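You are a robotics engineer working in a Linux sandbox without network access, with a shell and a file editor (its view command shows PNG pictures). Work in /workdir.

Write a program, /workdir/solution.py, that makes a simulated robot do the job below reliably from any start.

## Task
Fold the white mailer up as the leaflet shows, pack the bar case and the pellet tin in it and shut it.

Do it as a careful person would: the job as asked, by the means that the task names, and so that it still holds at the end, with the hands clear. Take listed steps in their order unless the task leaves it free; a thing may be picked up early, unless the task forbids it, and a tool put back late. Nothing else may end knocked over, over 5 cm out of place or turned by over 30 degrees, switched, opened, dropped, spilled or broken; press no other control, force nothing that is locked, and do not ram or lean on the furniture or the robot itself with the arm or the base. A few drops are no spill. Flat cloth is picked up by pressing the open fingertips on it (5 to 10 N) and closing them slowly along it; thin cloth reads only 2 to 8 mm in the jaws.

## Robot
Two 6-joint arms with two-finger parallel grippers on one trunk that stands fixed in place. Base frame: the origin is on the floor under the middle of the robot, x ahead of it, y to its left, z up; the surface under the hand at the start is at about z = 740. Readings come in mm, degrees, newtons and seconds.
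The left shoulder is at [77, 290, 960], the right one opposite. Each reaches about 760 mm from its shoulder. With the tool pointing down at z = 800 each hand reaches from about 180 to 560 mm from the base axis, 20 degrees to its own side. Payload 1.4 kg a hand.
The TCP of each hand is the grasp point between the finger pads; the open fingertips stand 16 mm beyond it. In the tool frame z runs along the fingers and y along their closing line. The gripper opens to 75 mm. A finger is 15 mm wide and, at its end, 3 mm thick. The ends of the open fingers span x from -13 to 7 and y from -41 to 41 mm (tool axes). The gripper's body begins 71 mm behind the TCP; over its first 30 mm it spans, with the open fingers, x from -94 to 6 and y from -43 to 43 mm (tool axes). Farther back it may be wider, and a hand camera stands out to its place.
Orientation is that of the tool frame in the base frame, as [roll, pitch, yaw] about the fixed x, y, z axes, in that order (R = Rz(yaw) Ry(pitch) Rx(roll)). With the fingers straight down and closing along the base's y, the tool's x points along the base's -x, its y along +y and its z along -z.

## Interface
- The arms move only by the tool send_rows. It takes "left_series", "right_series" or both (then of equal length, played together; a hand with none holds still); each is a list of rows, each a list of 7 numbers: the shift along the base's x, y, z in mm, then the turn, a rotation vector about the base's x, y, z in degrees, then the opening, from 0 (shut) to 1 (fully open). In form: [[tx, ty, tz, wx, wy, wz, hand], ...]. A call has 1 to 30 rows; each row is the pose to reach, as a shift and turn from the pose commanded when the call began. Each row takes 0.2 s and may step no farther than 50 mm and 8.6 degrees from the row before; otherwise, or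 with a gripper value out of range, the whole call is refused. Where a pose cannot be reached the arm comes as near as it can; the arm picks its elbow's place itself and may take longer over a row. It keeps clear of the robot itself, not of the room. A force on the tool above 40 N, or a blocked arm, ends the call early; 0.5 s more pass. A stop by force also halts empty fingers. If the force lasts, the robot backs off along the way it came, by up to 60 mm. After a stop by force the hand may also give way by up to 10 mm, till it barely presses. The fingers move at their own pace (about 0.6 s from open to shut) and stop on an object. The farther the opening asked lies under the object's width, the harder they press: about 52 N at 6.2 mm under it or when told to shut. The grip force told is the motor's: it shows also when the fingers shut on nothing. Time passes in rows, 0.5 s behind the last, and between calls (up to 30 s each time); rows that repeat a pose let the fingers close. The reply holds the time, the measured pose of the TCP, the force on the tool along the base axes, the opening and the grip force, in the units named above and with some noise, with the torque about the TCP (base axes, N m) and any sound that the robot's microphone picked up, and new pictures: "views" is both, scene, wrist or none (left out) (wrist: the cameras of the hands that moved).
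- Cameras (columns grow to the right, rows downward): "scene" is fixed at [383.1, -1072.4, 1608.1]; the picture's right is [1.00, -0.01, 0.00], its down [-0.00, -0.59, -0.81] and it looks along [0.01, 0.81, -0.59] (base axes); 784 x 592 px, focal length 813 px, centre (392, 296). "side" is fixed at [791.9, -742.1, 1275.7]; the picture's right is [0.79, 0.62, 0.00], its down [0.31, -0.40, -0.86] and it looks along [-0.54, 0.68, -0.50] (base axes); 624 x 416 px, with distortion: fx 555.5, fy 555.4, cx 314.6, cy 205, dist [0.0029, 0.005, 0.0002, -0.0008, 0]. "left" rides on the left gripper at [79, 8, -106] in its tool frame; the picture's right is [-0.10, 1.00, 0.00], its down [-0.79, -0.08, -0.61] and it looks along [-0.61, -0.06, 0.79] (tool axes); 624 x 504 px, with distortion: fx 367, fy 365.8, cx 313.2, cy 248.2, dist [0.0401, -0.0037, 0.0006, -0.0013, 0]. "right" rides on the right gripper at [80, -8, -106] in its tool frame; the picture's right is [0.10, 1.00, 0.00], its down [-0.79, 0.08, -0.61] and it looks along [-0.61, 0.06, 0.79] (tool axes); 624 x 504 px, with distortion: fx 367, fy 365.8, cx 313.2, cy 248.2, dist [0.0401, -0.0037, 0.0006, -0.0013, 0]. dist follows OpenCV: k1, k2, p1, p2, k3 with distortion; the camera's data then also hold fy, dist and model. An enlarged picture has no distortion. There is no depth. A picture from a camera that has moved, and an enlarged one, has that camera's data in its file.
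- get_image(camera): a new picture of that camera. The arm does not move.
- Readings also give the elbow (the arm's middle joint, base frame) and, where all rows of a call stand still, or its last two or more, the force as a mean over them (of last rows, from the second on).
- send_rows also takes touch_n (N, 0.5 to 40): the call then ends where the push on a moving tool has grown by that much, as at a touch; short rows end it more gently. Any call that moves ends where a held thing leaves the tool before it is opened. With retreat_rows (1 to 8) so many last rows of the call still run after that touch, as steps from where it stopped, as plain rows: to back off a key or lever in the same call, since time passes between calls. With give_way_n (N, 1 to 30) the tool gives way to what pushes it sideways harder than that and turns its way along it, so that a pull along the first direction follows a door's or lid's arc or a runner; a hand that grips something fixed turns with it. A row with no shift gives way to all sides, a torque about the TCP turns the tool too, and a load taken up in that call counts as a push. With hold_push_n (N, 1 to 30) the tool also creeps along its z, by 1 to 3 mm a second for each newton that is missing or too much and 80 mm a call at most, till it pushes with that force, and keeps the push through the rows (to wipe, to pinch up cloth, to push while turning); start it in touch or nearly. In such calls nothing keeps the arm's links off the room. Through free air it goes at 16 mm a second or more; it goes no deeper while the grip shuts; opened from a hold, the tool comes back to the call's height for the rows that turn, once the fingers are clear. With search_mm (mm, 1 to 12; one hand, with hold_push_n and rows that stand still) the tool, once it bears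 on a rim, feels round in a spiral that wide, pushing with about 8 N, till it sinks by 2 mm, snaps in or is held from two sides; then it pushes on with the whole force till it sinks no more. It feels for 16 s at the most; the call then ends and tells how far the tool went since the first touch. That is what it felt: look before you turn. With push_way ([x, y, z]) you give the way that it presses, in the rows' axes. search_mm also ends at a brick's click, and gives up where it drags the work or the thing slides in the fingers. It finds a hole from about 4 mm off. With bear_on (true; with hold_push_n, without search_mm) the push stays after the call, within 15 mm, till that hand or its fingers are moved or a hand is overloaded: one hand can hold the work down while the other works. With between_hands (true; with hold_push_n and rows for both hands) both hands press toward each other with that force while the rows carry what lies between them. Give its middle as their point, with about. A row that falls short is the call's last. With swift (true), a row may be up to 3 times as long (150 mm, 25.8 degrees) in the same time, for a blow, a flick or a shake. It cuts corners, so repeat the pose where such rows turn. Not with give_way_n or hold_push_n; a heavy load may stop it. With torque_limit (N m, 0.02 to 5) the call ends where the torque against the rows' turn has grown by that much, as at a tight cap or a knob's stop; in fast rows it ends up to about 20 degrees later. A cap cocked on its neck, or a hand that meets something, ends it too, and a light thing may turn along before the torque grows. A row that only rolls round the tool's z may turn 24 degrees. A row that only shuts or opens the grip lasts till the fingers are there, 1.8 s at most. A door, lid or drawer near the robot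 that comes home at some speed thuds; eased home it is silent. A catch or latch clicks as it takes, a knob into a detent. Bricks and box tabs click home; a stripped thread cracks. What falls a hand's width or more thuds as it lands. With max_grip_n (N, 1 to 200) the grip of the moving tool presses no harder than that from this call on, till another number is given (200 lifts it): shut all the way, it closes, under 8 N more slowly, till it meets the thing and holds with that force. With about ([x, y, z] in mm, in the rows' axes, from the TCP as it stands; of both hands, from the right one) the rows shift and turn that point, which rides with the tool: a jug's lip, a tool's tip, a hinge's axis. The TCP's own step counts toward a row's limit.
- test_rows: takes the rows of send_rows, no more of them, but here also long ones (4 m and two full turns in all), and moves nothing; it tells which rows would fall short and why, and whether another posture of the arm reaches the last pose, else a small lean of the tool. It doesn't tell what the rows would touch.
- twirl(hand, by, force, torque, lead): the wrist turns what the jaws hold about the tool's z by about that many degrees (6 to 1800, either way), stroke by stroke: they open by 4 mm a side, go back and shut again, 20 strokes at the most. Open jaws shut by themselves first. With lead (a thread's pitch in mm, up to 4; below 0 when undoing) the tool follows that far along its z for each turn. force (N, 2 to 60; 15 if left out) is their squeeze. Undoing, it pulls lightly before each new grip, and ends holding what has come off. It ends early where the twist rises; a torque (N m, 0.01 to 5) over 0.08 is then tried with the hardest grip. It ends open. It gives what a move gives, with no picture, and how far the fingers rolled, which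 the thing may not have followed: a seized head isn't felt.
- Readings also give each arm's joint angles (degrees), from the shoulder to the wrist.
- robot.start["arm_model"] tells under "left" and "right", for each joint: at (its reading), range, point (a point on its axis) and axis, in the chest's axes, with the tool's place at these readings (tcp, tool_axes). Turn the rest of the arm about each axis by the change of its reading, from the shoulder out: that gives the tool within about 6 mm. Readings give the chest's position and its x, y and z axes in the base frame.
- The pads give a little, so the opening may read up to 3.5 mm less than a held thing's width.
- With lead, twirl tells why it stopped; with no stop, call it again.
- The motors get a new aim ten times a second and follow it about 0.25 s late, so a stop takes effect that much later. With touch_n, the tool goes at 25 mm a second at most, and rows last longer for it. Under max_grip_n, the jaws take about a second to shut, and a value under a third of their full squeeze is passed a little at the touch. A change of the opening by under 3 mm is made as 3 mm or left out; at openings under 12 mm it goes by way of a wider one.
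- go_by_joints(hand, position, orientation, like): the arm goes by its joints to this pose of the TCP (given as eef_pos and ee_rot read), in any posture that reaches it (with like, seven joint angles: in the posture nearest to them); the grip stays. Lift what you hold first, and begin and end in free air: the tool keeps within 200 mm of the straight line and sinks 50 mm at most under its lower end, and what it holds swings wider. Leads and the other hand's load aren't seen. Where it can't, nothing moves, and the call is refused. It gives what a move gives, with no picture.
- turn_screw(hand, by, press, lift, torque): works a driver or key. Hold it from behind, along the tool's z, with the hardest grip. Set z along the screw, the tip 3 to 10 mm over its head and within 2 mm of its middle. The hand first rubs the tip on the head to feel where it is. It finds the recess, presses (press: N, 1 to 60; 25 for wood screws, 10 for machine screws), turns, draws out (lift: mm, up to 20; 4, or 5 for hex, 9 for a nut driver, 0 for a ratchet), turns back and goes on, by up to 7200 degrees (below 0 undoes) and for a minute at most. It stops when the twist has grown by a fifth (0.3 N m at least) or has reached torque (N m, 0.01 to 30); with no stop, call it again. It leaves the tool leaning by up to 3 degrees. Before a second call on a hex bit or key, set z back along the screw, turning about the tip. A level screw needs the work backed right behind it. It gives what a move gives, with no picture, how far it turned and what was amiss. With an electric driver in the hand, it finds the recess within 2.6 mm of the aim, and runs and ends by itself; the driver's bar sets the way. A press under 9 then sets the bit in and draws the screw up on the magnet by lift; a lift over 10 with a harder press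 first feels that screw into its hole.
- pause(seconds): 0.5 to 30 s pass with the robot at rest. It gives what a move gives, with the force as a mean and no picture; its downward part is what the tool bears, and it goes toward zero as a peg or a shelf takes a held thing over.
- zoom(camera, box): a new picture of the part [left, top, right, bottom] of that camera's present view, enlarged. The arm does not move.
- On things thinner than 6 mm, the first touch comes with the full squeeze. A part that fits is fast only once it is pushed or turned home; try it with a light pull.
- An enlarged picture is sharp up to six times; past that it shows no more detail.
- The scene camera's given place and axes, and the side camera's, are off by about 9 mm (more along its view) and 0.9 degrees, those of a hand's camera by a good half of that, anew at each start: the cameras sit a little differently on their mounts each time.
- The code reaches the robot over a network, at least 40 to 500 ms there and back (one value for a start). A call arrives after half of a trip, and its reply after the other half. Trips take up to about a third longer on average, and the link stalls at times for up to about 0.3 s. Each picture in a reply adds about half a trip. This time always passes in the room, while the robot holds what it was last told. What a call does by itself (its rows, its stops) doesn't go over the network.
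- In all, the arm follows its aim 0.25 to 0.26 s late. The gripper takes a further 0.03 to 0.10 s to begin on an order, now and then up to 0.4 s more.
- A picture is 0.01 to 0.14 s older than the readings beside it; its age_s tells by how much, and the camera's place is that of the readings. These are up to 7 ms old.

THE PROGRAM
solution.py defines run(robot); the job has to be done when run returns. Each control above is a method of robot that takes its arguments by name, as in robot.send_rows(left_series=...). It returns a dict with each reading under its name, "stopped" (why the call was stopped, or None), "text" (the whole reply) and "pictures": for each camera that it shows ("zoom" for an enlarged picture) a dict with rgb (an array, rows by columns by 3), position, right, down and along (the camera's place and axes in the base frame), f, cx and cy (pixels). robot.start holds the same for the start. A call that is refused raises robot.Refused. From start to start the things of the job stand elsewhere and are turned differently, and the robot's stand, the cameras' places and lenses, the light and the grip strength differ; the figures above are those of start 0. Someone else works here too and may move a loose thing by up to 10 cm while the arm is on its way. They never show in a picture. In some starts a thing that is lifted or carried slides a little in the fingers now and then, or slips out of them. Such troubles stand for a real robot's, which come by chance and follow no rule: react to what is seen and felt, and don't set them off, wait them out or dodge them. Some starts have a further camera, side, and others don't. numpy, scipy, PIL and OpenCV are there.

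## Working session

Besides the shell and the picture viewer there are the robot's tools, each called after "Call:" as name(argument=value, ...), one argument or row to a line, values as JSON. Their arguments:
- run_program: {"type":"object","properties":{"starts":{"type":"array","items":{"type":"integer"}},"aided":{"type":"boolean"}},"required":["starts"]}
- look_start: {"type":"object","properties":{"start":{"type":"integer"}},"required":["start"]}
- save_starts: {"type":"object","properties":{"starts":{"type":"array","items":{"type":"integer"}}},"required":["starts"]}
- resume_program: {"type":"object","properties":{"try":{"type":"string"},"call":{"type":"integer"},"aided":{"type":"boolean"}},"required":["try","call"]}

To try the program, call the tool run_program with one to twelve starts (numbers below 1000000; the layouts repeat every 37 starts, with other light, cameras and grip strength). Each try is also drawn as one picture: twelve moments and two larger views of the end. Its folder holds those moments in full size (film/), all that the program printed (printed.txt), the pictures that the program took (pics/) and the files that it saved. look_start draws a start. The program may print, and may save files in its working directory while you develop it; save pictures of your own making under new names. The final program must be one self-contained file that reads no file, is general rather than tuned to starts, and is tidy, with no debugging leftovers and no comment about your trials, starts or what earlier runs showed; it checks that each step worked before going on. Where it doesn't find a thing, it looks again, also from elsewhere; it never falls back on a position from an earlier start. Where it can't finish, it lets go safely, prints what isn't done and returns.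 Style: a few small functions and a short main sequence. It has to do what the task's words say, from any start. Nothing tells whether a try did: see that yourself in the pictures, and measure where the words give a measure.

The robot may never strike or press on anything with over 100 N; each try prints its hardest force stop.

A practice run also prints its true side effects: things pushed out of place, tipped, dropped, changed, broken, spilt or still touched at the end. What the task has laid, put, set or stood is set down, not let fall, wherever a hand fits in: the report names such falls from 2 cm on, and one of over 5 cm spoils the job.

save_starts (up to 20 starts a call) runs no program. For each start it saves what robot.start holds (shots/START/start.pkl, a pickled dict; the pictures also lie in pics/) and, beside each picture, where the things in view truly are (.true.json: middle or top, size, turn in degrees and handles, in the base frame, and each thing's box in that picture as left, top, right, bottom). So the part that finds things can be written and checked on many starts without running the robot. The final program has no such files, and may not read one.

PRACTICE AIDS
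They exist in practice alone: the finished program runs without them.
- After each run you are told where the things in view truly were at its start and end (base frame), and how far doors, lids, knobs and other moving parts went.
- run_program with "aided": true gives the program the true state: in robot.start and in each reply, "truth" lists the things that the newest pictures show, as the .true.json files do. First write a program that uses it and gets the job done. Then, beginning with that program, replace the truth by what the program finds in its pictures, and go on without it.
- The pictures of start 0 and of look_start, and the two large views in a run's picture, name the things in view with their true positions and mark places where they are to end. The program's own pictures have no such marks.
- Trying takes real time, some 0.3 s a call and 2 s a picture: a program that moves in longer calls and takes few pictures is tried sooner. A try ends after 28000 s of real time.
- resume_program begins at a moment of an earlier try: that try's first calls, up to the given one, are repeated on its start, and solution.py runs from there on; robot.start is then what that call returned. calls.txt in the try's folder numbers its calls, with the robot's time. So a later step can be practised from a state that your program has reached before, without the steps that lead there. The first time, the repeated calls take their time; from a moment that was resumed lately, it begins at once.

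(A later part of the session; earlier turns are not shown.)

Call:
run_program(
  starts=[36,6,10,21,28,31,34,35,29,13],
  aided=true,
)

```text
start 36: the program ran to its end; ended at 685 s after 289 calls; force stops 0; side effects: none; picture: runs/036_start36/film.png
truly, at the start (base frame, mm): white mailer middle [343.0, -28.0, 741.0], turned 25.0 degrees; bar case middle [480.0, 289.0, 748.0], turned -110.0 degrees; white mailer inside top [341.0, -25.0, 743.0], turned 25.0 degrees; pellet tin middle [451.0, -184.0, 748.0], turned 86.0 degrees; white mailer front wall middle [379.0, -104.0, 741.0], turned to 0.0 degrees (shut 90.0, open 0.0); white mailer left front ear middle [271.0, -154.0, 741.0], turned to -0.0 degrees (shut 90.0, open 0.0); white mailer left outer wall middle [226.0, -83.0, 741.0], turned to -0.0 degrees (shut 90.0, open 0.0); white mailer right front ear middle [486.0, -52.0, 741.0], turned to -0.0 degrees (shut 90.0, open 0.0); white mailer left wall top middle [196.0, -98.0, 741.0], turned to -0.0 degrees (shut 90.0, open 0.0); white mailer left inner wall middle [166.0, -112.0, 741.0], turned to -0.0 degrees (shut 90.0, open 0.0); white mailer right outer wall middle [460.0, 27.0, 741.0], turned to -0.0 degrees (shut 90.0, open 0.0); white mailer back wall middle [307.0, 48.0, 741.0], turned to -0.0 degrees (shut 90.0, open 0.0); white mailer left back ear middle [200.0, -4.0, 741.0], turned to 0.0 degrees (shut 90.0, open 0.0); white mailer right wall top middle [490.0, 42.0, 741.0], turned to 0.0 degrees (shut 90.0, open 0.0); white mailer right back ear middle [415.0, 98.0, 741.0], turned to 0.0 degrees (shut 90.0, open 0.0); white mailer right inner wall middle [520.0, 56.0, 741.0], turned to 0.0 degrees (shut 90.0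, open 0.0)
truly, at the end (base frame, mm): white mailer middle [362.0, 18.0, 741.0], turned -83.0 degrees; bar case middle [391.0, 28.0, 751.0], turned 97.0 degrees; white mailer inside top [366.0, 19.0, 743.0], turned -83.0 degrees; pellet tin middle [345.0, 13.0, 751.0], turned 75.0 degrees; white mailer right wall top middle [374.0, -76.0, 803.0], turned to 80.9 degrees (shut 90.0, open 0.0); white mailer left wall top middle [350.0, 113.0, 803.0], turned to 80.6 degrees (shut 90.0, open 0.0); white mailer right lid wing middle [373.0, -63.0, 778.0], turned to 101.7 degrees (shut 90.0, open 0.0); white mailer right outer wall middle [374.0, -79.0, 772.0], turned to 89.6 degrees (shut 90.0, open 0.0); white mailer right inner wall middle [373.0, -72.0, 774.0], turned to 98.4 degrees (shut 90.0, open 0.0); white mailer left lid wing middle [353.0, 100.0, 778.0], turned to 101.7 degrees (shut 90.0, open 0.0); white mailer left outer wall middle [350.0, 116.0, 772.0], turned to 89.6 degrees (shut 90.0, open 0.0); white mailer left inner wall middle [351.0, 109.0, 774.0], turned to 98.6 degrees (shut 90.0, open 0.0); white mailer left back ear middle [380.0, 116.0, 770.0], turned to 89.5 degrees (shut 90.0, open 0.0); white mailer right front ear middle [344.0, -80.0, 771.0], turned to 89.5 degrees (shut 90.0, open 0.0); white mailer right back ear middle [403.0, -72.0, 770.0], turned to 89.5 degrees (shut 90.0, open 0.0); white mailer left front ear middle [320.0, 109.0, 771.0], turned to 89.5 degrees (shut 90.0, open 0.0)
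truly, parts that move: white mailer front wall turns from 90 (shut) to 0 (open) degrees: 0 at the start, 0 to 148.4 on the way, 89.3 at the end; white mailer left front ear turns from 90 (shut) to 0 (open) degrees: -0 at the start, -34.1 to 172 on the way, 89.5 at the end; white mailer left outer wall turns from 90 (shut) to 0 (open) degrees: -0 at the start, -0.1 to 90.4 on the way, 89.6 at the end; white mailer right front ear turns from 90 (shut) to 0 (open) degrees: -0 at the start, -34.1 to 172 on the way, 89.5 at the end; white mailer left wall top turns from 90 (shut) to 0 (open) degrees: -0 at the start, -0 to 99.4 on the way, 80.6 at the end; white mailer left inner wall turns from 90 (shut) to 0 (open) degrees: -0 at the start, -0 to 110.7 on the way, 98.6 at the end; white mailer right outer wall turns from 90 (shut) to 0 (open) degrees: -0 at the start, -0.1 to 90.4 on the way, 89.6 at the end; white mailer back wall turns from 90 (shut) to 0 (open) degrees: -0 at the start, -0.2 to 147.4 on the way, 91.1 at the end

start 6: the program ran to its end; ended at 404 s after 142 calls; force stops 1, the hardest at 40 N; side effects: none; picture: runs/036_start6/film.png
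truly, at the start (base frame, mm): white mailer middle [381.0, -90.0, 741.0], turned -152.0 degrees; bar case middle [241.0, 170.0, 748.0], turned 152.0 degrees; white mailer inside top [383.0, -93.0, 743.0], turned -152.0 degrees; pellet tin middle [352.0, -415.0, 748.0], turned 158.0 degrees; white mailer right lid wing middle [364.0, -289.0, 741.0], turned to 0.0 degrees (shut 90.0, open 0.0); white mailer right back ear middle [316.0, -219.0, 741.0], turned to 0.0 degrees (shut 90.0, open 0.0); white mailer front wall middle [342.0, -15.0, 741.0], turned to 0.0 degrees (shut 90.0, open 0.0); white mailer right front ear middle [237.0, -72.0, 741.0], turned to -0.0 degrees (shut 90.0, open 0.0); white mailer right wall top middle [238.0, -166.0, 741.0], turned to 0.0 degrees (shut 90.0, open 0.0); white mailer right outer wall middle [267.0, -150.0, 741.0], turned to -0.0 degrees (shut 90.0, open 0.0); white mailer right inner wall middle [208.0, -182.0, 741.0], turned to 0.0 degrees (shut 90.0, open 0.0); white mailer lid middle [460.0, -237.0, 741.0], turned to -0.0 degrees (shut 90.0, open 0.0); white mailer back wall middle [421.0, -164.0, 741.0], turned to -0.0 degrees (shut 90.0, open 0.0); white mailer left front ear middle [447.0, 40.0, 741.0], turned to -0.0 degrees (shut 90.0, open 0.0); white mailer tuck flap middle [497.0, -307.0, 741.0], turned to -0.0 degrees (shut 90.0, open 0.0); white mailer left outer wall middle [495.0, -29.0, 741.0], turned to -0.0 degrees (shut 90.0, open 0.0)
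truly, at the end (base frame, mm): white mailer middle [348.0, 206.0, 741.0], turned 179.0 degrees; bar case middle [360.0, 499.0, 748.0], turned -142.0 degrees; white mailer inside top [348.0, 202.0, 743.0], turned 179.0 degrees; pellet tin middle [408.0, -458.0, 748.0], turned 156.0 degrees; white mailer tuck flap middle [346.0, 105.0, 924.0], turned to -1.1 degrees (shut 90.0, open 0.0); white mailer lid middle [346.0, 114.0, 845.0], turned to 26.3 degrees (shut 90.0, open 0.0); white mailer left lid wing middle [455.0, 111.0, 846.0], turned to 0.0 degrees (shut 90.0, open 0.0); white mailer right lid wing middle [237.0, 116.0, 846.0], turned to 0.0 degrees (shut 90.0, open 0.0); white mailer front wall middle [349.0, 267.0, 771.0], turned to 76.3 degrees (shut 90.0, open 0.0); white mailer back wall middle [347.0, 135.0, 767.0], turned to 57.9 degrees (shut 90.0, open 0.0); white mailer right front ear middle [231.0, 274.0, 768.0], turned to -13.2 degrees (shut 90.0, open 0.0); white mailer left front ear middle [468.0, 269.0, 768.0], turned to -13.5 degrees (shut 90.0, open 0.0); white mailer left back ear middle [465.0, 134.0, 766.0], turned to 0.0 degrees (shut 90.0, open 0.0); white mailer right back ear middle [228.0, 139.0, 766.0], turned to 0.0 degrees (shut 90.0, open 0.0); white mailer right outer wall middle [219.0, 208.0, 742.0], turned to 0.0 degrees (shut 90.0, open 0.0); white mailer left outer wall middle [477.0, 203.0, 742.0], turned to 0.0 degrees (shut 90.0, open 0.0)
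truly, parts that move: white mailer right lid wing turns from 90 (shut) to 0 (open) degrees: 0 at the start, 0 to 0 on the way, 0 at the end; white mailer right back ear turns from 90 (shut) to 0 (open) degrees: 0 at the start, 0 to 0 on the way, 0 at the end; white mailer front wall turns from 90 (shut) to 0 (open) degrees: 0 at the start, 0 to 148.3 on the way, 76.3 at the end; white mailer right front ear turns from 90 (shut) to 0 (open) degrees: -0 at the start, -33.6 to -0 on the way, -13.2 at the end; white mailer right wall top turns from 90 (shut) to 0 (open) degrees: 0 at the start, 0 to 0.3 on the way, 0.3 at the end; white mailer right outer wall turns from 90 (shut) to 0 (open) degrees: -0 at the start, -0.1 to 0.7 on the way, 0 at the end; white mailer right inner wall turns from 90 (shut) to 0 (open) degrees: 0 at the start, 0 to 0 on the way, 0 at the end; white mailer lid turns from 90 (shut) to 0 (open) degrees: -0 at the start, -0 to 63.6 on the way, 26.3 at the end
Trying to fold the back wall, a move was stopped in row 6 (left hand): the force on the tool passed its limit at 40 N (the readings are from after the stop).
Trying to fold the back wall, a move was stopped in row 4 (left hand): the arm was blocked (hand on something outside).
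FAILED do(rig,5) it was not possible to fold the back wall

start 10: the program ran to its end; ended at 675 s after 291 calls; force stops 0; side effects: none; picture: runs/036_start10/film.png
truly, at the start (base frame, mm): white mailer middle [324.0, -133.0, 741.0], turned -20.0 degrees; bar case middle [345.0, 254.0, 748.0], turned -24.0 degrees; white mailer inside top [326.0, -130.0, 743.0], turned -20.0 degrees; pellet tin middle [258.0, -318.0, 748.0], turned 175.0 degrees; white mailer left lid wing middle [280.0, 62.0, 741.0], turned to 0.0 degrees (shut 90.0, open 0.0); white mailer left back ear middle [242.0, -14.0, 741.0], turned to 0.0 degrees (shut 90.0, open 0.0); white mailer lid middle [382.0, 24.0, 741.0], turned to -0.0 degrees (shut 90.0, open 0.0); white mailer back wall middle [353.0, -54.0, 741.0], turned to -0.0 degrees (shut 90.0, open 0.0); white mailer left outer wall middle [203.0, -89.0, 741.0], turned to -0.0 degrees (shut 90.0, open 0.0); white mailer tuck flap middle [409.0, 98.0, 741.0], turned to -0.0 degrees (shut 90.0, open 0.0); white mailer left wall top middle [171.0, -77.0, 741.0], turned to 0.0 degrees (shut 90.0, open 0.0); white mailer left inner wall middle [140.0, -66.0, 741.0], turned to 0.0 degrees (shut 90.0, open 0.0); white mailer front wall middle [295.0, -212.0, 741.0], turned to 0.0 degrees (shut 90.0, open 0.0); white mailer right front ear middle [407.0, -252.0, 741.0], turned to -0.0 degrees (shut 90.0, open 0.0); white mailer right outer wall middle [445.0, -178.0, 741.0], turned to -0.0 degrees (shut 90.0, open 0.0); white mailer left front ear middle [184.0, -170.0, 741.0], turned to -0.0 degrees (shut 90.0, open 0.0)
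truly, at the end (base frame, mm): white mailer middle [355.0, -12.0, 741.0], turned -91.0 degrees; bar case middle [386.0, -7.0, 751.0], turned -91.0 degrees; white mailer inside top [359.0, -12.0, 743.0], turned -91.0 degrees; pellet tin middle [338.0, -13.0, 751.0], turned 177.0 degrees; white mailer right wall top middle [353.0, -107.0, 803.0], turned to 81.0 degrees (shut 90.0, open 0.0); white mailer left wall top middle [357.0, 83.0, 803.0], turned to 81.3 degrees (shut 90.0, open 0.0); white mailer right lid wing middle [354.0, -95.0, 778.0], turned to 101.6 degrees (shut 90.0, open 0.0); white mailer left lid wing middle [358.0, 70.0, 778.0], turned to 101.7 degrees (shut 90.0, open 0.0); white mailer right outer wall middle [353.0, -111.0, 772.0], turned to 89.6 degrees (shut 90.0, open 0.0); white mailer right inner wall middle [353.0, -104.0, 774.0], turned to 98.3 degrees (shut 90.0, open 0.0); white mailer left outer wall middle [357.0, 86.0, 772.0], turned to 89.6 degrees (shut 90.0, open 0.0); white mailer left inner wall middle [357.0, 79.0, 774.0], turned to 97.9 degrees (shut 90.0, open 0.0); white mailer right back ear middle [383.0, -108.0, 770.0], turned to 89.5 degrees (shut 90.0, open 0.0); white mailer left back ear middle [387.0, 82.0, 770.0], turned to 89.5 degrees (shut 90.0, open 0.0); white mailer right front ear middle [322.0, -107.0, 771.0], turned to 89.5 degrees (shut 90.0, open 0.0); white mailer left front ear middle [327.0, 83.0, 771.0], turned to 89.5 degrees (shut 90.0, open 0.0)
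truly, parts that move: white mailer left lid wing turns from 90 (shut) to 0 (open) degrees: 0 at the start, 0 to 172 on the way, 101.7 at the end; white mailer left back ear turns from 90 (shut) to 0 (open) degrees: 0 at the start, -32.1 to 171.9 on the way, 89.5 at the end; white mailer lid turns from 90 (shut) to 0 (open) degrees: -0 at the start, -53 to 91.5 on the way, 91.5 at the end; white mailer back wall turns from 90 (shut) to 0 (open) degrees: -0 at the start, -0.1 to 147.9 on the way, 91 at the end; white mailer left outer wall turns from 90 (shut) to 0 (open) degrees: -0 at the start, -0.1 to 90.4 on the way, 89.6 at the end; white mailer tuck flap turns from 90 (shut) to 0 (open) degrees: -0 at the start, -2.1 to 115.5 on the way, 88.1 at the end; white mailer left wall top turns from 90 (shut) to 0 (open) degrees: 0 at the start, 0 to 99.2 on the way, 81.3 at the end; white mailer left inner wall turns from 90 (shut) to 0 (open) degrees: 0 at the start, 0 to 111.1 on the way, 97.9 at the end

start 21: the program ran to its end; ended at 691 s after 297 calls; force stops 0; side effects: none; picture: runs/036_start21/film.png
truly, at the start (base frame, mm): white mailer middle [433.0, 8.0, 741.0], turned 160.0 degrees; bar case middle [526.0, 309.0, 748.0], turned -174.0 degrees; white mailer inside top [432.0, 4.0, 743.0], turned 160.0 degrees; pellet tin middle [272.0, -395.0, 748.0], turned -137.0 degrees; white mailer tuck flap middle [348.0, -224.0, 741.0], turned to -0.0 degrees (shut 90.0, open 0.0); white mailer lid middle [375.0, -149.0, 741.0], turned to -0.0 degrees (shut 90.0, open 0.0); white mailer right lid wing middle [273.0, -112.0, 741.0], turned to 0.0 degrees (shut 90.0, open 0.0); white mailer left lid wing middle [478.0, -187.0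, 741.0], turned to 0.0 degrees (shut 90.0, open 0.0); white mailer back wall middle [404.0, -72.0, 741.0], turned to -0.0 degrees (shut 90.0, open 0.0); white mailer right back ear middle [293.0, -29.0, 741.0], turned to 0.0 degrees (shut 90.0, open 0.0); white mailer left back ear middle [516.0, -111.0, 741.0], turned to 0.0 degrees (shut 90.0, open 0.0); white mailer right outer wall middle [312.0, 52.0, 741.0], turned to -0.0 degrees (shut 90.0, open 0.0); white mailer left outer wall middle [554.0, -36.0, 741.0], turned to -0.0 degrees (shut 90.0, open 0.0); white mailer right wall top middle [280.0, 64.0, 741.0], turned to 0.0 degrees (shut 90.0, open 0.0); white mailer left wall top middle [586.0, -48.0, 741.0], turned to 0.0 degrees (shut 90.0, open 0.0); white mailer right inner wall middle [249.0, 75.0, 741.0], turned to 0.0 degrees (shut 90.0, open 0.0)
truly, at the end (base frame, mm): white mailer middle [359.0, 11.0, 741.0], turned -87.0 degrees; bar case middle [389.0, 17.0, 751.0], turned 93.0 degrees; white mailer inside top [363.0, 12.0, 743.0], turned -87.0 degrees; pellet tin middle [342.0, 10.0, 751.0], turned -129.0 degrees; white mailer right wall top middle [364.0, -84.0, 803.0], turned to 81.2 degrees (shut 90.0, open 0.0); white mailer left wall top middle [354.0, 106.0, 803.0], turned to 81.3 degrees (shut 90.0, open 0.0); white mailer right lid wing middle [365.0, -71.0, 778.0], turned to 101.6 degrees (shut 90.0, open 0.0); white mailer left lid wing middle [356.0, 94.0, 778.0], turned to 101.7 degrees (shut 90.0, open 0.0); white mailer left outer wall middle [354.0, 110.0, 772.0], turned to 89.6 degrees (shut 90.0, open 0.0); white mailer right outer wall middle [364.0, -87.0, 772.0], turned to 89.6 degrees (shut 90.0, open 0.0); white mailer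 right inner wall middle [364.0, -80.0, 774.0], turned to 98.1 degrees (shut 90.0, open 0.0); white mailer left inner wall middle [354.0, 103.0, 774.0], turned to 98.0 degrees (shut 90.0, open 0.0); white mailer left back ear middle [383.0, 108.0, 770.0], turned to 89.5 degrees (shut 90.0, open 0.0); white mailer right back ear middle [394.0, -82.0, 770.0], turned to 89.5 degrees (shut 90.0, open 0.0); white mailer right front ear middle [334.0, -85.0, 771.0], turned to 89.5 degrees (shut 90.0, open 0.0); white mailer left front ear middle [323.0, 105.0, 771.0], turned to 89.5 degrees (shut 90.0, open 0.0)
truly, parts that move: white mailer tuck flap turns from 90 (shut) to 0 (open) degrees: -0 at the start, -1.4 to 115.5 on the way, 88.1 at the end; white mailer lid turns from 90 (shut) to 0 (open) degrees: -0 at the start, -52.6 to 91.4 on the way, 91.4 at the end; white mailer right lid wing turns from 90 (shut) to 0 (open) degrees: 0 at the start, -0.8 to 172 on the way, 101.6 at the end; white mailer left lid wing turns from 90 (shut) to 0 (open) degrees: 0 at the start, 0 to 172 on the way, 101.7 at the end; white mailer back wall turns from 90 (shut) to 0 (open) degrees: -0 at the start, -0.2 to 147.8 on the way, 91.1 at the end; white mailer right back ear turns from 90 (shut) to 0 (open) degrees: 0 at the start, -31.6 to 172 on the way, 89.5 at the end; white mailer left back ear turns from 90 (shut) to 0 (open) degrees: 0 at the start, -31.6 to 168.3 on the way, 89.5 at the end; white mailer right outer wall turns from 90 (shut) to 0 (open) degrees: -0 at the start, -0.1 to 90.4 on the way, 89.6 at the end
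Trying to pack the pellet tin, a move was stopped in row 6 (right hand): the held thing left the tool.

start 28: the program ran to its end; ended at 707 s after 287 calls; force stops 0; side effects: none; picture: runs/036_start28/film.png
truly, at the start (base frame, mm): white mailer middle [326.0, 132.0, 741.0], turned -59.0 degrees; bar case middle [354.0, 422.0, 748.0], turned -17.0 degrees; white mailer inside top [330.0, 134.0, 743.0], turned -59.0 degrees; pellet tin middle [266.0, -173.0, 748.0], turned -136.0 degrees; white mailer right front ear middle [317.0, -13.0, 741.0], turned to -0.0 degrees (shut 90.0, open 0.0); white mailer front wall middle [254.0, 88.0, 741.0], turned to 0.0 degrees (shut 90.0, open 0.0); white mailer right outer wall middle [393.0, 21.0, 741.0], turned to -0.0 degrees (shut 90.0, open 0.0); white mailer right wall top middle [411.0, -8.0, 741.0], turned to 0.0 degrees (shut 90.0, open 0.0); white mailer right inner wall middle [428.0, -36.0, 741.0], turned to 0.0 degrees (shut 90.0, open 0.0); white mailer left front ear middle [194.0, 190.0, 741.0], turned to -0.0 degrees (shut 90.0, open 0.0); white mailer right back ear middle [459.0, 73.0, 741.0], turned to 0.0 degrees (shut 90.0, open 0.0); white mailer back wall middle [399.0, 176.0, 741.0], turned to -0.0 degrees (shut 90.0, open 0.0); white mailer left outer wall middle [260.0, 242.0, 741.0], turned to -0.0 degrees (shut 90.0, open 0.0); white mailer left wall top middle [242.0, 271.0, 741.0], turned to 0.0 degrees (shut 90.0, open 0.0); white mailer left back ear middle [336.0, 276.0, 741.0], turned to 0.0 degrees (shut 90.0, open 0.0); white mailer right lid wing middle [527.0, 125.0, 741.0], turned to 0.0 degrees (shut 90.0, open 0.0)
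truly, at the end (base frame, mm): white mailer middle [365.0, 4.0, 741.0], turned -80.0 degrees; bar case middle [396.0, 8.0, 751.0], turned -80.0 degrees; white mailer inside top [369.0, 5.0, 743.0], turned -80.0 degrees; pellet tin middle [349.0, -3.0, 751.0], turned -161.0 degrees; white mailer right wall top middle [381.0, -89.0, 803.0], turned to 80.7 degrees (shut 90.0, open 0.0); white mailer left wall top middle [349.0, 98.0, 803.0], turned to 81.5 degrees (shut 90.0, open 0.0); white mailer right lid wing middle [380.0, -77.0, 778.0], turned to 101.7 degrees (shut 90.0, open 0.0); white mailer right outer wall middle [382.0, -93.0, 772.0], turned to 89.6 degrees (shut 90.0, open 0.0); white mailer right inner wall middle [381.0, -86.0, 774.0], turned to 98.6 degrees (shut 90.0, open 0.0); white mailer left lid wing middle [352.0, 86.0, 778.0], turned to 101.8 degrees (shut 90.0, open 0.0); white mailer right front ear middle [351.0, -94.0, 771.0], turned to 89.5 degrees (shut 90.0, open 0.0); white mailer left back ear middle [378.0, 103.0, 770.0], turned to 89.5 degrees (shut 90.0, open 0.0); white mailer left outer wall middle [348.0, 101.0, 772.0], turned to 89.6 degrees (shut 90.0, open 0.0); white mailer left inner wall middle [349.0, 94.0, 774.0], turned to 97.8 degrees (shut 90.0, open 0.0); white mailer right back ear middle [411.0, -84.0, 770.0], turned to 89.5 degrees (shut 90.0, open 0.0); white mailer left front ear middle [319.0, 93.0, 771.0], turned to 89.5 degrees (shut 90.0, open 0.0)
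truly, parts that move: white mailer right front ear turns from 90 (shut) to 0 (open) degrees: -0 at the start, -26.8 to 171.9 on the way, 89.5 at the end; white mailer front wall turns from 90 (shut) to 0 (open) degrees: 0 at the start, 0 to 146 on the way, 89.3 at the end; white mailer right outer wall turns from 90 (shut) to 0 (open) degrees: -0 at the start, -0.1 to 90.4 on the way, 89.6 at the end; white mailer right wall top turns from 90 (shut) to 0 (open) degrees: 0 at the start, 0 to 92.6 on the way, 80.7 at the end; white mailer right inner wall turns from 90 (shut) to 0 (open) degrees: 0 at the start, 0 to 107.8 on the way, 98.6 at the end; white mailer left front ear turns from 90 (shut) to 0 (open) degrees: -0 at the start, -26.8 to 172 on the way, 89.5 at the end; white mailer right back ear turns from 90 (shut) to 0 (open) degrees: 0 at the start, -28.2 to 159.5 on the way, 89.5 at the end; white mailer back wall turns from 90 (shut) to 0 (open) degrees: -0 at the start, -0.2 to 147.1 on the way, 91.1 at the end

start 31: the program ran to its end; ended at 803 s after 285 calls; force stops 0; side effects: none; picture: runs/036_start31/film.png
truly, at the start (base frame, mm): white mailer middle [340.0, -176.0, 741.0], turned -5.0 degrees; bar case middle [277.0, 290.0, 748.0], turned 70.0 degrees; white mailer inside top [340.0, -172.0, 743.0], turned -5.0 degrees; pellet tin middle [487.0, -362.0, 748.0], turned -113.0 degrees; white mailer front wall middle [333.0, -260.0, 741.0], turned to 0.0 degrees (shut 90.0, open 0.0); white mailer left front ear middle [215.0, -249.0, 741.0], turned to -0.0 degrees (shut 90.0, open 0.0); white mailer left outer wall middle [211.0, -165.0, 741.0], turned to -0.0 degrees (shut 90.0, open 0.0); white mailer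 left wall top middle [178.0, -162.0, 741.0], turned to -0.0 degrees (shut 90.0, open 0.0); white mailer left inner wall middle [144.0, -160.0, 741.0], turned to -0.0 degrees (shut 90.0, open 0.0); white mailer right front ear middle [451.0, -269.0, 741.0], turned to -0.0 degrees (shut 90.0, open 0.0); white mailer left back ear middle [229.0, -83.0, 741.0], turned to 0.0 degrees (shut 90.0, open 0.0); white mailer back wall middle [347.0, -92.0, 741.0], turned to -0.0 degrees (shut 90.0, open 0.0); white mailer right outer wall middle [468.0, -187.0, 741.0], turned to -0.0 degrees (shut 90.0, open 0.0); white mailer right wall top middle [502.0, -190.0, 741.0], turned to 0.0 degrees (shut 90.0, open 0.0); white mailer right back ear middle [465.0, -103.0, 741.0], turned to 0.0 degrees (shut 90.0, open 0.0); white mailer right inner wall middle [535.0, -193.0, 741.0], turned to 0.0 degrees (shut 90.0, open 0.0)
truly, at the end (base frame, mm): white mailer middle [353.0, 0.0, 741.0], turned -92.0 degrees; bar case middle [383.0, -5.0, 751.0], turned -92.0 degrees; white mailer inside top [357.0, 0.0, 743.0], turned -92.0 degrees; pellet tin middle [336.0, 2.0, 751.0], turned -108.0 degrees; white mailer right wall top middle [349.0, -95.0, 803.0], turned to 82.1 degrees (shut 90.0, open 0.0); white mailer left wall top middle [357.0, 96.0, 803.0], turned to 80.8 degrees (shut 90.0, open 0.0); white mailer right lid wing middle [351.0, -82.0, 778.0], turned to 102.0 degrees (shut 90.0, open 0.0); white mailer right outer wall middle [349.0, -98.0, 772.0], turned to 89.6 degrees (shut 90.0, open 0.0); white mailer right inner wall middle [349.0, -91.0, 773.0], turned to 97.1 degrees (shut 90.0, open 0.0); white mailer right back ear middle [379.0, -96.0, 770.0], turned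 to 89.5 degrees (shut 90.0, open 0.0); white mailer left lid wing middle [357.0, 83.0, 778.0], turned to 102.2 degrees (shut 90.0, open 0.0); white mailer right front ear middle [319.0, -93.0, 771.0], turned to 89.5 degrees (shut 90.0, open 0.0); white mailer left outer wall middle [357.0, 99.0, 772.0], turned to 89.6 degrees (shut 90.0, open 0.0); white mailer left inner wall middle [357.0, 92.0, 774.0], turned to 98.5 degrees (shut 90.0, open 0.0); white mailer left back ear middle [386.0, 94.0, 770.0], turned to 89.5 degrees (shut 90.0, open 0.0); white mailer lid middle [353.0, 0.0, 800.0], turned to 91.5 degrees (shut 90.0, open 0.0)
truly, parts that move: white mailer front wall turns from 90 (shut) to 0 (open) degrees: 0 at the start, 0 to 152.3 on the way, 89.3 at the end; white mailer left front ear turns from 90 (shut) to 0 (open) degrees: -0 at the start, -49.4 to 172 on the way, 89.5 at the end; white mailer left outer wall turns from 90 (shut) to 0 (open) degrees: -0 at the start, -0.1 to 90.4 on the way, 89.6 at the end; white mailer left wall top turns from 90 (shut) to 0 (open) degrees: -0 at the start, -0.1 to 99.3 on the way, 80.8 at the end; white mailer left inner wall turns from 90 (shut) to 0 (open) degrees: -0 at the start, -0 to 110.6 on the way, 98.5 at the end; white mailer right front ear turns from 90 (shut) to 0 (open) degrees: -0 at the start, -49.4 to 172 on the way, 89.5 at the end; white mailer left back ear turns from 90 (shut) to 0 (open) degrees: 0 at the start, -28.1 to 172 on the way, 89.5 at the end; white mailer back wall turns from 90 (shut) to 0 (open) degrees: -0 at the start, -0.2 to 147.1 on the way, 91 at the end

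start 34: the program ran to its end; ended at 699 s after 301 calls; force stops 0; side effects: none; picture: runs/036_start34/film.png
truly, at the start (base frame, mm): white mailer middle [403.0, 5.0, 741.0], turned -106.0 degrees; bar case middle [349.0, 300.0, 748.0], turned 93.0 degrees; white mailer inside top [407.0, 4.0, 743.0], turned -106.0 degrees; pellet tin middle [272.0, -298.0, 748.0], turned -3.0 degrees; white mailer right wall top middle [358.0, -152.0, 741.0], turned to 0.0 degrees (shut 90.0, open 0.0); white mailer right front ear middle [290.0, -86.0, 741.0], turned to -0.0 degrees (shut 90.0, open 0.0); white mailer right outer wall middle [367.0, -119.0, 741.0], turned to -0.0 degrees (shut 90.0, open 0.0); white mailer right inner wall middle [348.0, -184.0, 741.0], turned to 0.0 degrees (shut 90.0, open 0.0); white mailer right back ear middle [450.0, -132.0, 741.0], turned to 0.0 degrees (shut 90.0, open 0.0); white mailer front wall middle [322.0, 28.0, 741.0], turned to 0.0 degrees (shut 90.0, open 0.0); white mailer back wall middle [484.0, -19.0, 741.0], turned to -0.0 degrees (shut 90.0, open 0.0); white mailer right lid wing middle [534.0, -147.0, 741.0], turned to 0.0 degrees (shut 90.0, open 0.0); white mailer lid middle [564.0, -42.0, 741.0], turned to -0.0 degrees (shut 90.0, open 0.0); white mailer left front ear middle [356.0, 142.0, 741.0], turned to -0.0 degrees (shut 90.0, open 0.0); white mailer left outer wall middle [438.0, 129.0, 741.0], turned to -0.0 degrees (shut 90.0, open 0.0); white mailer left back ear middle [515.0, 96.0, 741.0], turned to 0.0 degrees (shut 90.0, open 0.0)
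truly, at the end (base frame, mm): white mailer middle [356.0, 6.0, 741.0], turned -89.0 degrees; bar case middle [387.0, 5.0, 751.0], turned -89.0 degrees; white mailer inside top [360.0, 6.0, 743.0], turned -89.0 degrees; pellet tin middle [339.0, 1.0, 751.0], turned -2.0 degrees; white mailer right wall top middle [358.0, -89.0, 803.0], turned to 80.8 degrees (shut 90.0, open 0.0); white mailer left wall top middle [354.0, 101.0, 803.0], turned to 81.3 degrees (shut 90.0, open 0.0); white mailer right lid wing middle [359.0, -77.0, 778.0], turned to 101.6 degrees (shut 90.0, open 0.0); white mailer right outer wall middle [359.0, -93.0, 772.0], turned to 89.6 degrees (shut 90.0, open 0.0); white mailer right inner wall middle [358.0, -86.0, 774.0], turned to 98.4 degrees (shut 90.0, open 0.0); white mailer left lid wing middle [356.0, 88.0, 778.0], turned to 101.6 degrees (shut 90.0, open 0.0); white mailer left outer wall middle [354.0, 104.0, 772.0], turned to 89.6 degrees (shut 90.0, open 0.0); white mailer right back ear middle [388.0, -89.0, 770.0], turned to 89.5 degrees (shut 90.0, open 0.0); white mailer left inner wall middle [354.0, 97.0, 774.0], turned to 98.0 degrees (shut 90.0, open 0.0); white mailer right front ear middle [328.0, -90.0, 771.0], turned to 89.5 degrees (shut 90.0, open 0.0); white mailer left back ear middle [384.0, 101.0, 770.0], turned to 89.5 degrees (shut 90.0, open 0.0); white mailer left front ear middle [324.0, 100.0, 771.0], turned to 89.5 degrees (shut 90.0, open 0.0)
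truly, parts that move: white mailer right wall top turns from 90 (shut) to 0 (open) degrees: 0 at the start, 0 to 97 on the way, 80.8 at the end; white mailer right front ear turns from 90 (shut) to 0 (open) degrees: -0 at the start, -29.5 to 169.8 on the way, 89.5 at the end; white mailer right outer wall turns from 90 (shut) to 0 (open) degrees: -0 at the start, -0.1 to 90.4 on the way, 89.6 at the end; white mailer right inner wall turns from 90 (shut) to 0 (open) degrees: 0 at the start, 0 to 106.8 on the way, 98.4 at the end; white mailer right back ear turns from 90 (shut) to 0 (open) degrees: 0 at the start, -27.3 to 170 on the way, 89.5 at the end; white mailer front wall turns from 90 (shut) to 0 (open) degrees: 0 at the start, 0 to 147.4 on the way, 89.3 at the end; white mailer back wall turns from 90 (shut) to 0 (open) degrees: -0 at the start, -0.2 to 146.1 on the way, 91.1 at the end; white mailer right lid wing turns from 90 (shut) to 0 (open) degrees: 0 at the start, -1.1 to 172 on the way, 101.6 at the end

start 35: the program ran to its end; ended at 696 s after 281 calls; force stops 0; side effects: none; picture: runs/036_start35/film.png
truly, at the start (base frame, mm): white mailer middle [405.0, 5.0, 741.0], turned 168.0 degrees; bar case middle [276.0, 263.0, 748.0], turned -176.0 degrees; white mailer inside top [404.0, 1.0, 743.0], turned 168.0 degrees; pellet tin middle [465.0, -329.0, 748.0], turned -151.0 degrees; white mailer right front ear middle [305.0, 111.0, 741.0], turned to -0.0 degrees (shut 90.0, open 0.0); white mailer right outer wall middle [278.0, 32.0, 741.0], turned to -0.0 degrees (shut 90.0, open 0.0); white mailer right wall top middle [245.0, 39.0, 741.0], turned to 0.0 degrees (shut 90.0, open 0.0); white mailer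 right inner wall middle [213.0, 46.0, 741.0], turned to 0.0 degrees (shut 90.0, open 0.0); white mailer front wall middle [422.0, 88.0, 741.0], turned to 0.0 degrees (shut 90.0, open 0.0); white mailer right back ear middle [271.0, -52.0, 741.0], turned to 0.0 degrees (shut 90.0, open 0.0); white mailer tuck flap middle [354.0, -236.0, 741.0], turned to -0.0 degrees (shut 90.0, open 0.0); white mailer back wall middle [387.0, -78.0, 741.0], turned to -0.0 degrees (shut 90.0, open 0.0); white mailer left front ear middle [538.0, 62.0, 741.0], turned to -0.0 degrees (shut 90.0, open 0.0); white mailer right lid wing middle [263.0, -136.0, 741.0], turned to 0.0 degrees (shut 90.0, open 0.0); white mailer left outer wall middle [531.0, -21.0, 741.0], turned to -0.0 degrees (shut 90.0, open 0.0); white mailer lid middle [370.0, -159.0, 741.0], turned to -0.0 degrees (shut 90.0, open 0.0)
truly, at the end (base frame, mm): white mailer middle [359.0, 18.0, 741.0], turned -84.0 degrees; bar case middle [389.0, 29.0, 751.0], turned 96.0 degrees; white mailer inside top [363.0, 18.0, 743.0], turned -84.0 degrees; pellet tin middle [342.0, 14.0, 751.0], turned -140.0 degrees; white mailer right wall top middle [370.0, -77.0, 803.0], turned to 82.0 degrees (shut 90.0, open 0.0); white mailer left wall top middle [349.0, 113.0, 803.0], turned to 80.8 degrees (shut 90.0, open 0.0); white mailer right lid wing middle [369.0, -64.0, 778.0], turned to 101.6 degrees (shut 90.0, open 0.0); white mailer right outer wall middle [370.0, -80.0, 772.0], turned to 89.6 degrees (shut 90.0, open 0.0); white mailer right inner wall middle [369.0, -73.0, 773.0], turned to 97.3 degrees (shut 90.0, open 0.0); white mailer left lid wing middle [351.0, 100.0, 778.0], turned to 101.7 degrees (shut 90.0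, open 0.0); white mailer left outer wall middle [348.0, 116.0, 772.0], turned to 89.6 degrees (shut 90.0, open 0.0); white mailer left inner wall middle [349.0, 109.0, 774.0], turned to 98.5 degrees (shut 90.0, open 0.0); white mailer right front ear middle [339.0, -80.0, 771.0], turned to 89.5 degrees (shut 90.0, open 0.0); white mailer left back ear middle [378.0, 116.0, 770.0], turned to 89.5 degrees (shut 90.0, open 0.0); white mailer right back ear middle [399.0, -73.0, 770.0], turned to 89.5 degrees (shut 90.0, open 0.0); white mailer left front ear middle [318.0, 109.0, 771.0], turned to 89.5 degrees (shut 90.0, open 0.0)
truly, parts that move: white mailer right front ear turns from 90 (shut) to 0 (open) degrees: -0 at the start, -28.6 to 172 on the way, 89.5 at the end; white mailer right outer wall turns from 90 (shut) to 0 (open) degrees: -0 at the start, -0.1 to 90.4 on the way, 89.6 at the end; white mailer right wall top turns from 90 (shut) to 0 (open) degrees: 0 at the start, 0 to 98 on the way, 82 at the end; white mailer right inner wall turns from 90 (shut) to 0 (open) degrees: 0 at the start, 0 to 110 on the way, 97.3 at the end; white mailer front wall turns from 90 (shut) to 0 (open) degrees: 0 at the start, 0 to 147.2 on the way, 89.3 at the end; white mailer right back ear turns from 90 (shut) to 0 (open) degrees: 0 at the start, -28.6 to 169.5 on the way, 89.5 at the end; white mailer tuck flap turns from 90 (shut) to 0 (open) degrees: -0 at the start, -1.4 to 115.5 on the way, 88.1 at the end; white mailer back wall turns from 90 (shut) to 0 (open) degrees: -0 at the start, -0.2 to 147.2 on the way, 91.1 at the end

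start 29: the program ran to its end; ended at 680 s after 279 calls; force stops 0; side effects: none; picture: runs/036_start29/film.png
truly, at the start (base frame, mm): white mailer middle [295.0, -10.0, 741.0], turned -87.0 degrees; bar case middle [456.0, 367.0, 748.0], turned 36.0 degrees; white mailer inside top [299.0, -9.0, 743.0], turned -87.0 degrees; pellet tin middle [430.0, -239.0, 748.0], turned 76.0 degrees; white mailer left outer wall middle [289.0, 119.0, 741.0], turned to -0.0 degrees (shut 90.0, open 0.0); white mailer left wall top middle [287.0, 153.0, 741.0], turned to 0.0 degrees (shut 90.0, open 0.0); white mailer left inner wall middle [286.0, 186.0, 741.0], turned to 0.0 degrees (shut 90.0, open 0.0); white mailer left back ear middle [372.0, 113.0, 741.0], turned to 0.0 degrees (shut 90.0, open 0.0); white mailer left front ear middle [206.0, 105.0, 741.0], turned to -0.0 degrees (shut 90.0, open 0.0); white mailer left lid wing middle [457.0, 107.0, 741.0], turned to 0.0 degrees (shut 90.0, open 0.0); white mailer back wall middle [379.0, -6.0, 741.0], turned to -0.0 degrees (shut 90.0, open 0.0); white mailer front wall middle [210.0, -13.0, 741.0], turned to 0.0 degrees (shut 90.0, open 0.0); white mailer right front ear middle [217.0, -132.0, 741.0], turned to -0.0 degrees (shut 90.0, open 0.0); white mailer right outer wall middle [300.0, -138.0, 741.0], turned to -0.0 degrees (shut 90.0, open 0.0); white mailer lid middle [462.0, -2.0, 741.0], turned to -0.0 degrees (shut 90.0, open 0.0); white mailer right wall top middle [302.0, -172.0, 741.0], turned to 0.0 degrees (shut 90.0, open 0.0)
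truly, at the end (base frame, mm): white mailer middle [339.0, -7.0, 741.0], turned -90.0 degrees; bar case middle [369.0, -15.0, 751.0], turned -90.0 degrees; white mailer inside top [343.0, -7.0, 743.0], turned -90.0 degrees; pellet tin middle [322.0, -11.0, 751.0], turned 66.0 degrees; white mailer left wall top middle [339.0, 88.0, 803.0], turned to 80.1 degrees (shut 90.0, open 0.0); white mailer right wall top middle [338.0, -103.0, 803.0], turned to 81.3 degrees (shut 90.0, open 0.0); white mailer left lid wing middle [341.0, 75.0, 778.0], turned to 101.7 degrees (shut 90.0, open 0.0); white mailer left outer wall middle [340.0, 91.0, 772.0], turned to 89.6 degrees (shut 90.0, open 0.0); white mailer left inner wall middle [339.0, 84.0, 774.0], turned to 99.1 degrees (shut 90.0, open 0.0); white mailer left back ear middle [369.0, 88.0, 770.0], turned to 89.5 degrees (shut 90.0, open 0.0); white mailer right lid wing middle [339.0, -90.0, 778.0], turned to 101.4 degrees (shut 90.0, open 0.0); white mailer right outer wall middle [338.0, -106.0, 772.0], turned to 89.6 degrees (shut 90.0, open 0.0); white mailer right inner wall middle [338.0, -99.0, 774.0], turned to 97.9 degrees (shut 90.0, open 0.0); white mailer left front ear middle [309.0, 88.0, 771.0], turned to 89.5 degrees (shut 90.0, open 0.0); white mailer right back ear middle [368.0, -103.0, 770.0], turned to 89.5 degrees (shut 90.0, open 0.0); white mailer right front ear middle [307.0, -102.0, 771.0], turned to 89.5 degrees (shut 90.0, open 0.0)
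truly, parts that move: white mailer left outer wall turns from 90 (shut) to 0 (open) degrees: -0 at the start, -0.1 to 90.4 on the way, 89.6 at the end; white mailer left wall top turns from 90 (shut) to 0 (open) degrees: 0 at the start, 0 to 99.2 on the way, 80.1 at the end; white mailer left inner wall turns from 90 (shut) to 0 (open) degrees: 0 at the start, 0 to 110.9 on the way, 99.1 at the end; white mailer left back ear turns from 90 (shut) to 0 (open) degrees: 0 at the start, -37.3 to 171.9 on the way, 89.5 at the end; white mailer left front ear turns from 90 (shut) to 0 (open) degrees: -0 at the start, -34.9 to 172 on the way, 89.5 at the end; white mailer left lid wing turns from 90 (shut) to 0 (open) degrees: 0 at the start, 0 to 172 on the way, 101.7 at the end; white mailer back wall turns from 90 (shut) to 0 (open) degrees: -0 at the start, -0.2 to 149.1 on the way, 91.1 at the end; white mailer front wall turns from 90 (shut) to 0 (open) degrees: 0 at the start, 0 to 148.6 on the way, 89.3 at the end

start 13: the program ran to its end; ended at 682 s after 280 calls; force stops 0; side effects: none; picture: runs/036_start13/film.png
truly, at the start (base frame, mm): white mailer middle [324.0, 10.0, 741.0], turned -97.0 degrees; bar case middle [430.0, 322.0, 748.0], turned -153.0 degrees; white mailer inside top [328.0, 10.0, 743.0], turned -97.0 degrees; pellet tin middle [478.0, -222.0, 748.0], turned -60.0 degrees; white mailer right front ear middle [226.0, -97.0, 741.0], turned to -0.0 degrees (shut 90.0, open 0.0); white mailer right outer wall middle [308.0, -118.0, 741.0], turned to -0.0 degrees (shut 90.0, open 0.0); white mailer right wall top middle [304.0, -151.0, 741.0], turned to 0.0 degrees (shut 90.0, open 0.0); white mailer front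 wall middle [240.0, 21.0, 741.0], turned to 0.0 degrees (shut 90.0, open 0.0); white mailer right inner wall middle [299.0, -184.0, 741.0], turned to 0.0 degrees (shut 90.0, open 0.0); white mailer right back ear middle [391.0, -118.0, 741.0], turned to 0.0 degrees (shut 90.0, open 0.0); white mailer back wall middle [408.0, 0.0, 741.0], turned to -0.0 degrees (shut 90.0, open 0.0); white mailer left front ear middle [256.0, 138.0, 741.0], turned to -0.0 degrees (shut 90.0, open 0.0); white mailer right lid wing middle [477.0, -119.0, 741.0], turned to 0.0 degrees (shut 90.0, open 0.0); white mailer left outer wall middle [339.0, 138.0, 741.0], turned to -0.0 degrees (shut 90.0, open 0.0); white mailer lid middle [490.0, -10.0, 741.0], turned to -0.0 degrees (shut 90.0, open 0.0); white mailer left back ear middle [421.0, 118.0, 741.0], turned to 0.0 degrees (shut 90.0, open 0.0)
truly, at the end (base frame, mm): white mailer middle [348.0, 3.0, 741.0], turned -87.0 degrees; bar case middle [379.0, 9.0, 751.0], turned 93.0 degrees; white mailer inside top [352.0, 3.0, 743.0], turned -87.0 degrees; pellet tin middle [332.0, -2.0, 751.0], turned -66.0 degrees; white mailer right wall top middle [353.0, -92.0, 803.0], turned to 80.8 degrees (shut 90.0, open 0.0); white mailer left wall top middle [344.0, 98.0, 803.0], turned to 81.4 degrees (shut 90.0, open 0.0); white mailer right lid wing middle [354.0, -80.0, 778.0], turned to 101.8 degrees (shut 90.0, open 0.0); white mailer left lid wing middle [345.0, 85.0, 778.0], turned to 101.7 degrees (shut 90.0, open 0.0); white mailer right outer wall middle [353.0, -96.0, 772.0], turned to 89.6 degrees (shut 90.0, open 0.0); white mailer right inner wall middle [353.0, -89.0, 774.0], turned to 98.5 degrees (shut 90.0, open 0.0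); white mailer left outer wall middle [343.0, 101.0, 772.0], turned to 89.6 degrees (shut 90.0, open 0.0); white mailer left inner wall middle [344.0, 94.0, 774.0], turned to 97.9 degrees (shut 90.0, open 0.0); white mailer left back ear middle [373.0, 99.0, 770.0], turned to 89.5 degrees (shut 90.0, open 0.0); white mailer right back ear middle [383.0, -91.0, 770.0], turned to 89.5 degrees (shut 90.0, open 0.0); white mailer right front ear middle [323.0, -94.0, 771.0], turned to 89.5 degrees (shut 90.0, open 0.0); white mailer left front ear middle [313.0, 96.0, 771.0], turned to 89.5 degrees (shut 90.0, open 0.0)
truly, parts that move: white mailer right front ear turns from 90 (shut) to 0 (open) degrees: -0 at the start, -43.5 to 171.9 on the way, 89.5 at the end; white mailer right outer wall turns from 90 (shut) to 0 (open) degrees: -0 at the start, -0.1 to 90.4 on the way, 89.6 at the end; white mailer right wall top turns from 90 (shut) to 0 (open) degrees: 0 at the start, -0.1 to 96 on the way, 80.8 at the end; white mailer front wall turns from 90 (shut) to 0 (open) degrees: 0 at the start, 0 to 150.7 on the way, 89.3 at the end; white mailer right inner wall turns from 90 (shut) to 0 (open) degrees: 0 at the start, 0 to 106.8 on the way, 98.5 at the end; white mailer right back ear turns from 90 (shut) to 0 (open) degrees: 0 at the start, -27.9 to 165.3 on the way, 89.5 at the end; white mailer back wall turns from 90 (shut) to 0 (open) degrees: -0 at the start, -0.2 to 146.9 on the way, 91.1 at the end; white mailer left front ear turns from 90 (shut) to 0 (open) degrees: -0 at the start, -43.5 to 172 on the way, 89.5 at the end
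```

```bash
cd /workdir/dev; awk '/do\(rig,2\)/{p=1} p' ../runs/036_start6/status.txt | cut -c1-210 | head -48
```

```text
== 45 do(rig,2)
pinched: at378,-86,-152 | L 2,-112,1 e 4,-11,1 F -2,4,-3 | R -93,216,1 e -4,2,1 F -2,-2,-1
carried: box 359,40,180 | at357,55,-177 | L 1,-108,-1 e 3,-6,-1 F -0,1,-2
caught up: at356,55,-177 | R -90,217,3 e -1,4,3 F 2,-2,-2
caught up: at355,55,-178 | R -87,218,2 e 2,4,2 F 1,-3,-0
seen: box 357,39,179 | at355,56,-178 | L 1,-106,257 e 1,3,2 F -2,1,2
== 56 do(rig,3)
pushed: | L 3,18,1 e 3,-2,-2 F -1,1,-22 | R -1,270,2 e -1,-5,1 F 1,-9,-3
carried: lid47 TF8 | R -2,215,125 e -2,1,-2 F 1,-7,-4
gap: lid16 TF1 | L 2,20,63 e 2,0,0 F 1,-1,-1 | R 1,228,164 e 1,3,1 F 0,-0,0
tipped: at355,53,-178 tilt14 lid14 | L -37,-140,4 e -2,-1,-1 F -1,1,-0 | R 2,163,4 e 2,-2,1 F -1,-1,-8
dropped: at355,52,-178 tilt6 | L -32,-95,5 e 3,1,1 F 1,-0,1 | R -1,22,64 e -1,0,1 F 0,-1,1
held: at356,52,-179 tilt0 FW14 ROW1 LOW1 | L -33,-98,0 e 2,-2,-4 F -1,1,2 | R 6,22,2 e 6,0,-1 F -0,-2,-22
swept 143 5.7: FW138 RFE-5 ROW0 LFE-5 LOW0 | L -35,-13,33 e 0,-1,7 F -1,5,-6
held: FW148 RFE-34 LFE-34 | L -34,-9,29 e 1,2,2 F -0,5,-11
front free: FW88 RFE-16 LFE-16 | L -33,-140,131 e 1,2,-2 F -2,-1,0 | R -1,81,89 e 0,-1,-4 F 2,0,0
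seen: box 359,36,178 FW88 lid14 RFE-18 LFE-16 | | L 5,-111,257 e -0,-0,2 F 1,-1,1
== 80 do(rig,4)
lid up: FW80 lid58 BW8 | L -1,-23,1 e -1,-4,-2 F 1,1,-22 | R -1,156,106 e -1,4,1 F 0,-3,-1
trouble: at352,62,-177 tilt3 FW79 lid43 BW3 | L 2,-20,5 e 2,-1,2 F -0,0,-1 | R -2,120,10 e -2,8,2 F -1,1,1
astray ['BW', 'FW', 'LBE', 'LFE', 'LLW', 'LOW', 'RFE', 'RLW', 'ROW', 'TF', 'lid'] -150 -42: at345,132,177 tilt0 RFE-13 lid27 BW-1 LFE-14 | L 2,-108,254 e -3,-5,-1 F -0,-0,1
met 124/415:
seen: box 353,116,174 FW79 lid28 RFE-15 LFE-16 | | L -5,-28,254 e -3,-5,-1 F -0,-0,1
lid up: FW78 lid64 BW6 | L -1,-27,0 e -1,-8,-3 F -1,1,-25 | R 1,150,108 e 1,-1,2 F 1,-2,-0
under: at345,133,177 lid54 BW2 | R -3,117,13 e -3,6,4 F 0,-8,-2
trouble: at346,136,177 FW76 lid25 BW99 TF-1 | R -3,38,67 e -3,10,20 F 1,-1,-2
astray ['BW', 'FW', 'LBE', 'LFE', 'LLW', 'LOW', 'RBE', 'RFE', 'ROW', 'TF', 'lid'] -122 -121: at348,204,179 lid29 BW47 | L 15,-103,256 e -0,2,1 F -1,0,0
met 109/578:
seen: box 359,190,175 FW79 BW46 lid31 RFE-15 RBE-4 LFE-16 | | L 13,-28,256 e -1,3,1 F -1,0,0
lid up: | L 4,-23,-0 e 4,-4,-3 F 0,-1,-21 | R 1,148,108 e 1,-4,2 F -0,-1,-0
under: | R -5,105,21 e -5,-7,12 F -1,-1,-1
swept 97 15.7: at348,205,179 lid27 BW79 | R 5,52,13 e 5,30,-30 F -0,-12,-2
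held: | R 7,52,4 e 7,43,-23 F 0,-16,-19
back free: BW52 | L 1,-20,114 e 1,-1,1 F -0,-0,1
astray ['FW', 'LFE'] 276 279: | L 13,-124,258 e 1,-2,3 F -0,0,0
seen: box 362,192,175 FW78 BW50 lid30 RFE-12 LFE-13 | | L 15,-122,258 e 0,-2,3 F -0,0,0
lid up: | L 3,-22,-1 e 3,-3,-4 F 1,-1,-22 | R 0,148,107 e 0,-4,2 F -1,-2,-1
under: | R -3,105,19 e -3,-7,10 F 1,-0,-0
swept 105 13.8: lid10 BW110 | R 4,49,22 e 4,24,-23 F 1,-12,-5
held: lid26 BW80 | R 8,55,3 e 8,46,-24 F -0,-16,-19
back free: at348,206,179 BW58 | L -0,-18,114 e -0,1,1 F -0,1,-1
astray ['FW', 'LFE'] 305 308: | L 13,-125,255 e 1,-1,0 F 0,-0,1
seen: box 363,192,175 FW77 BW56 lid30 RFE-13 LFE-13 |
```

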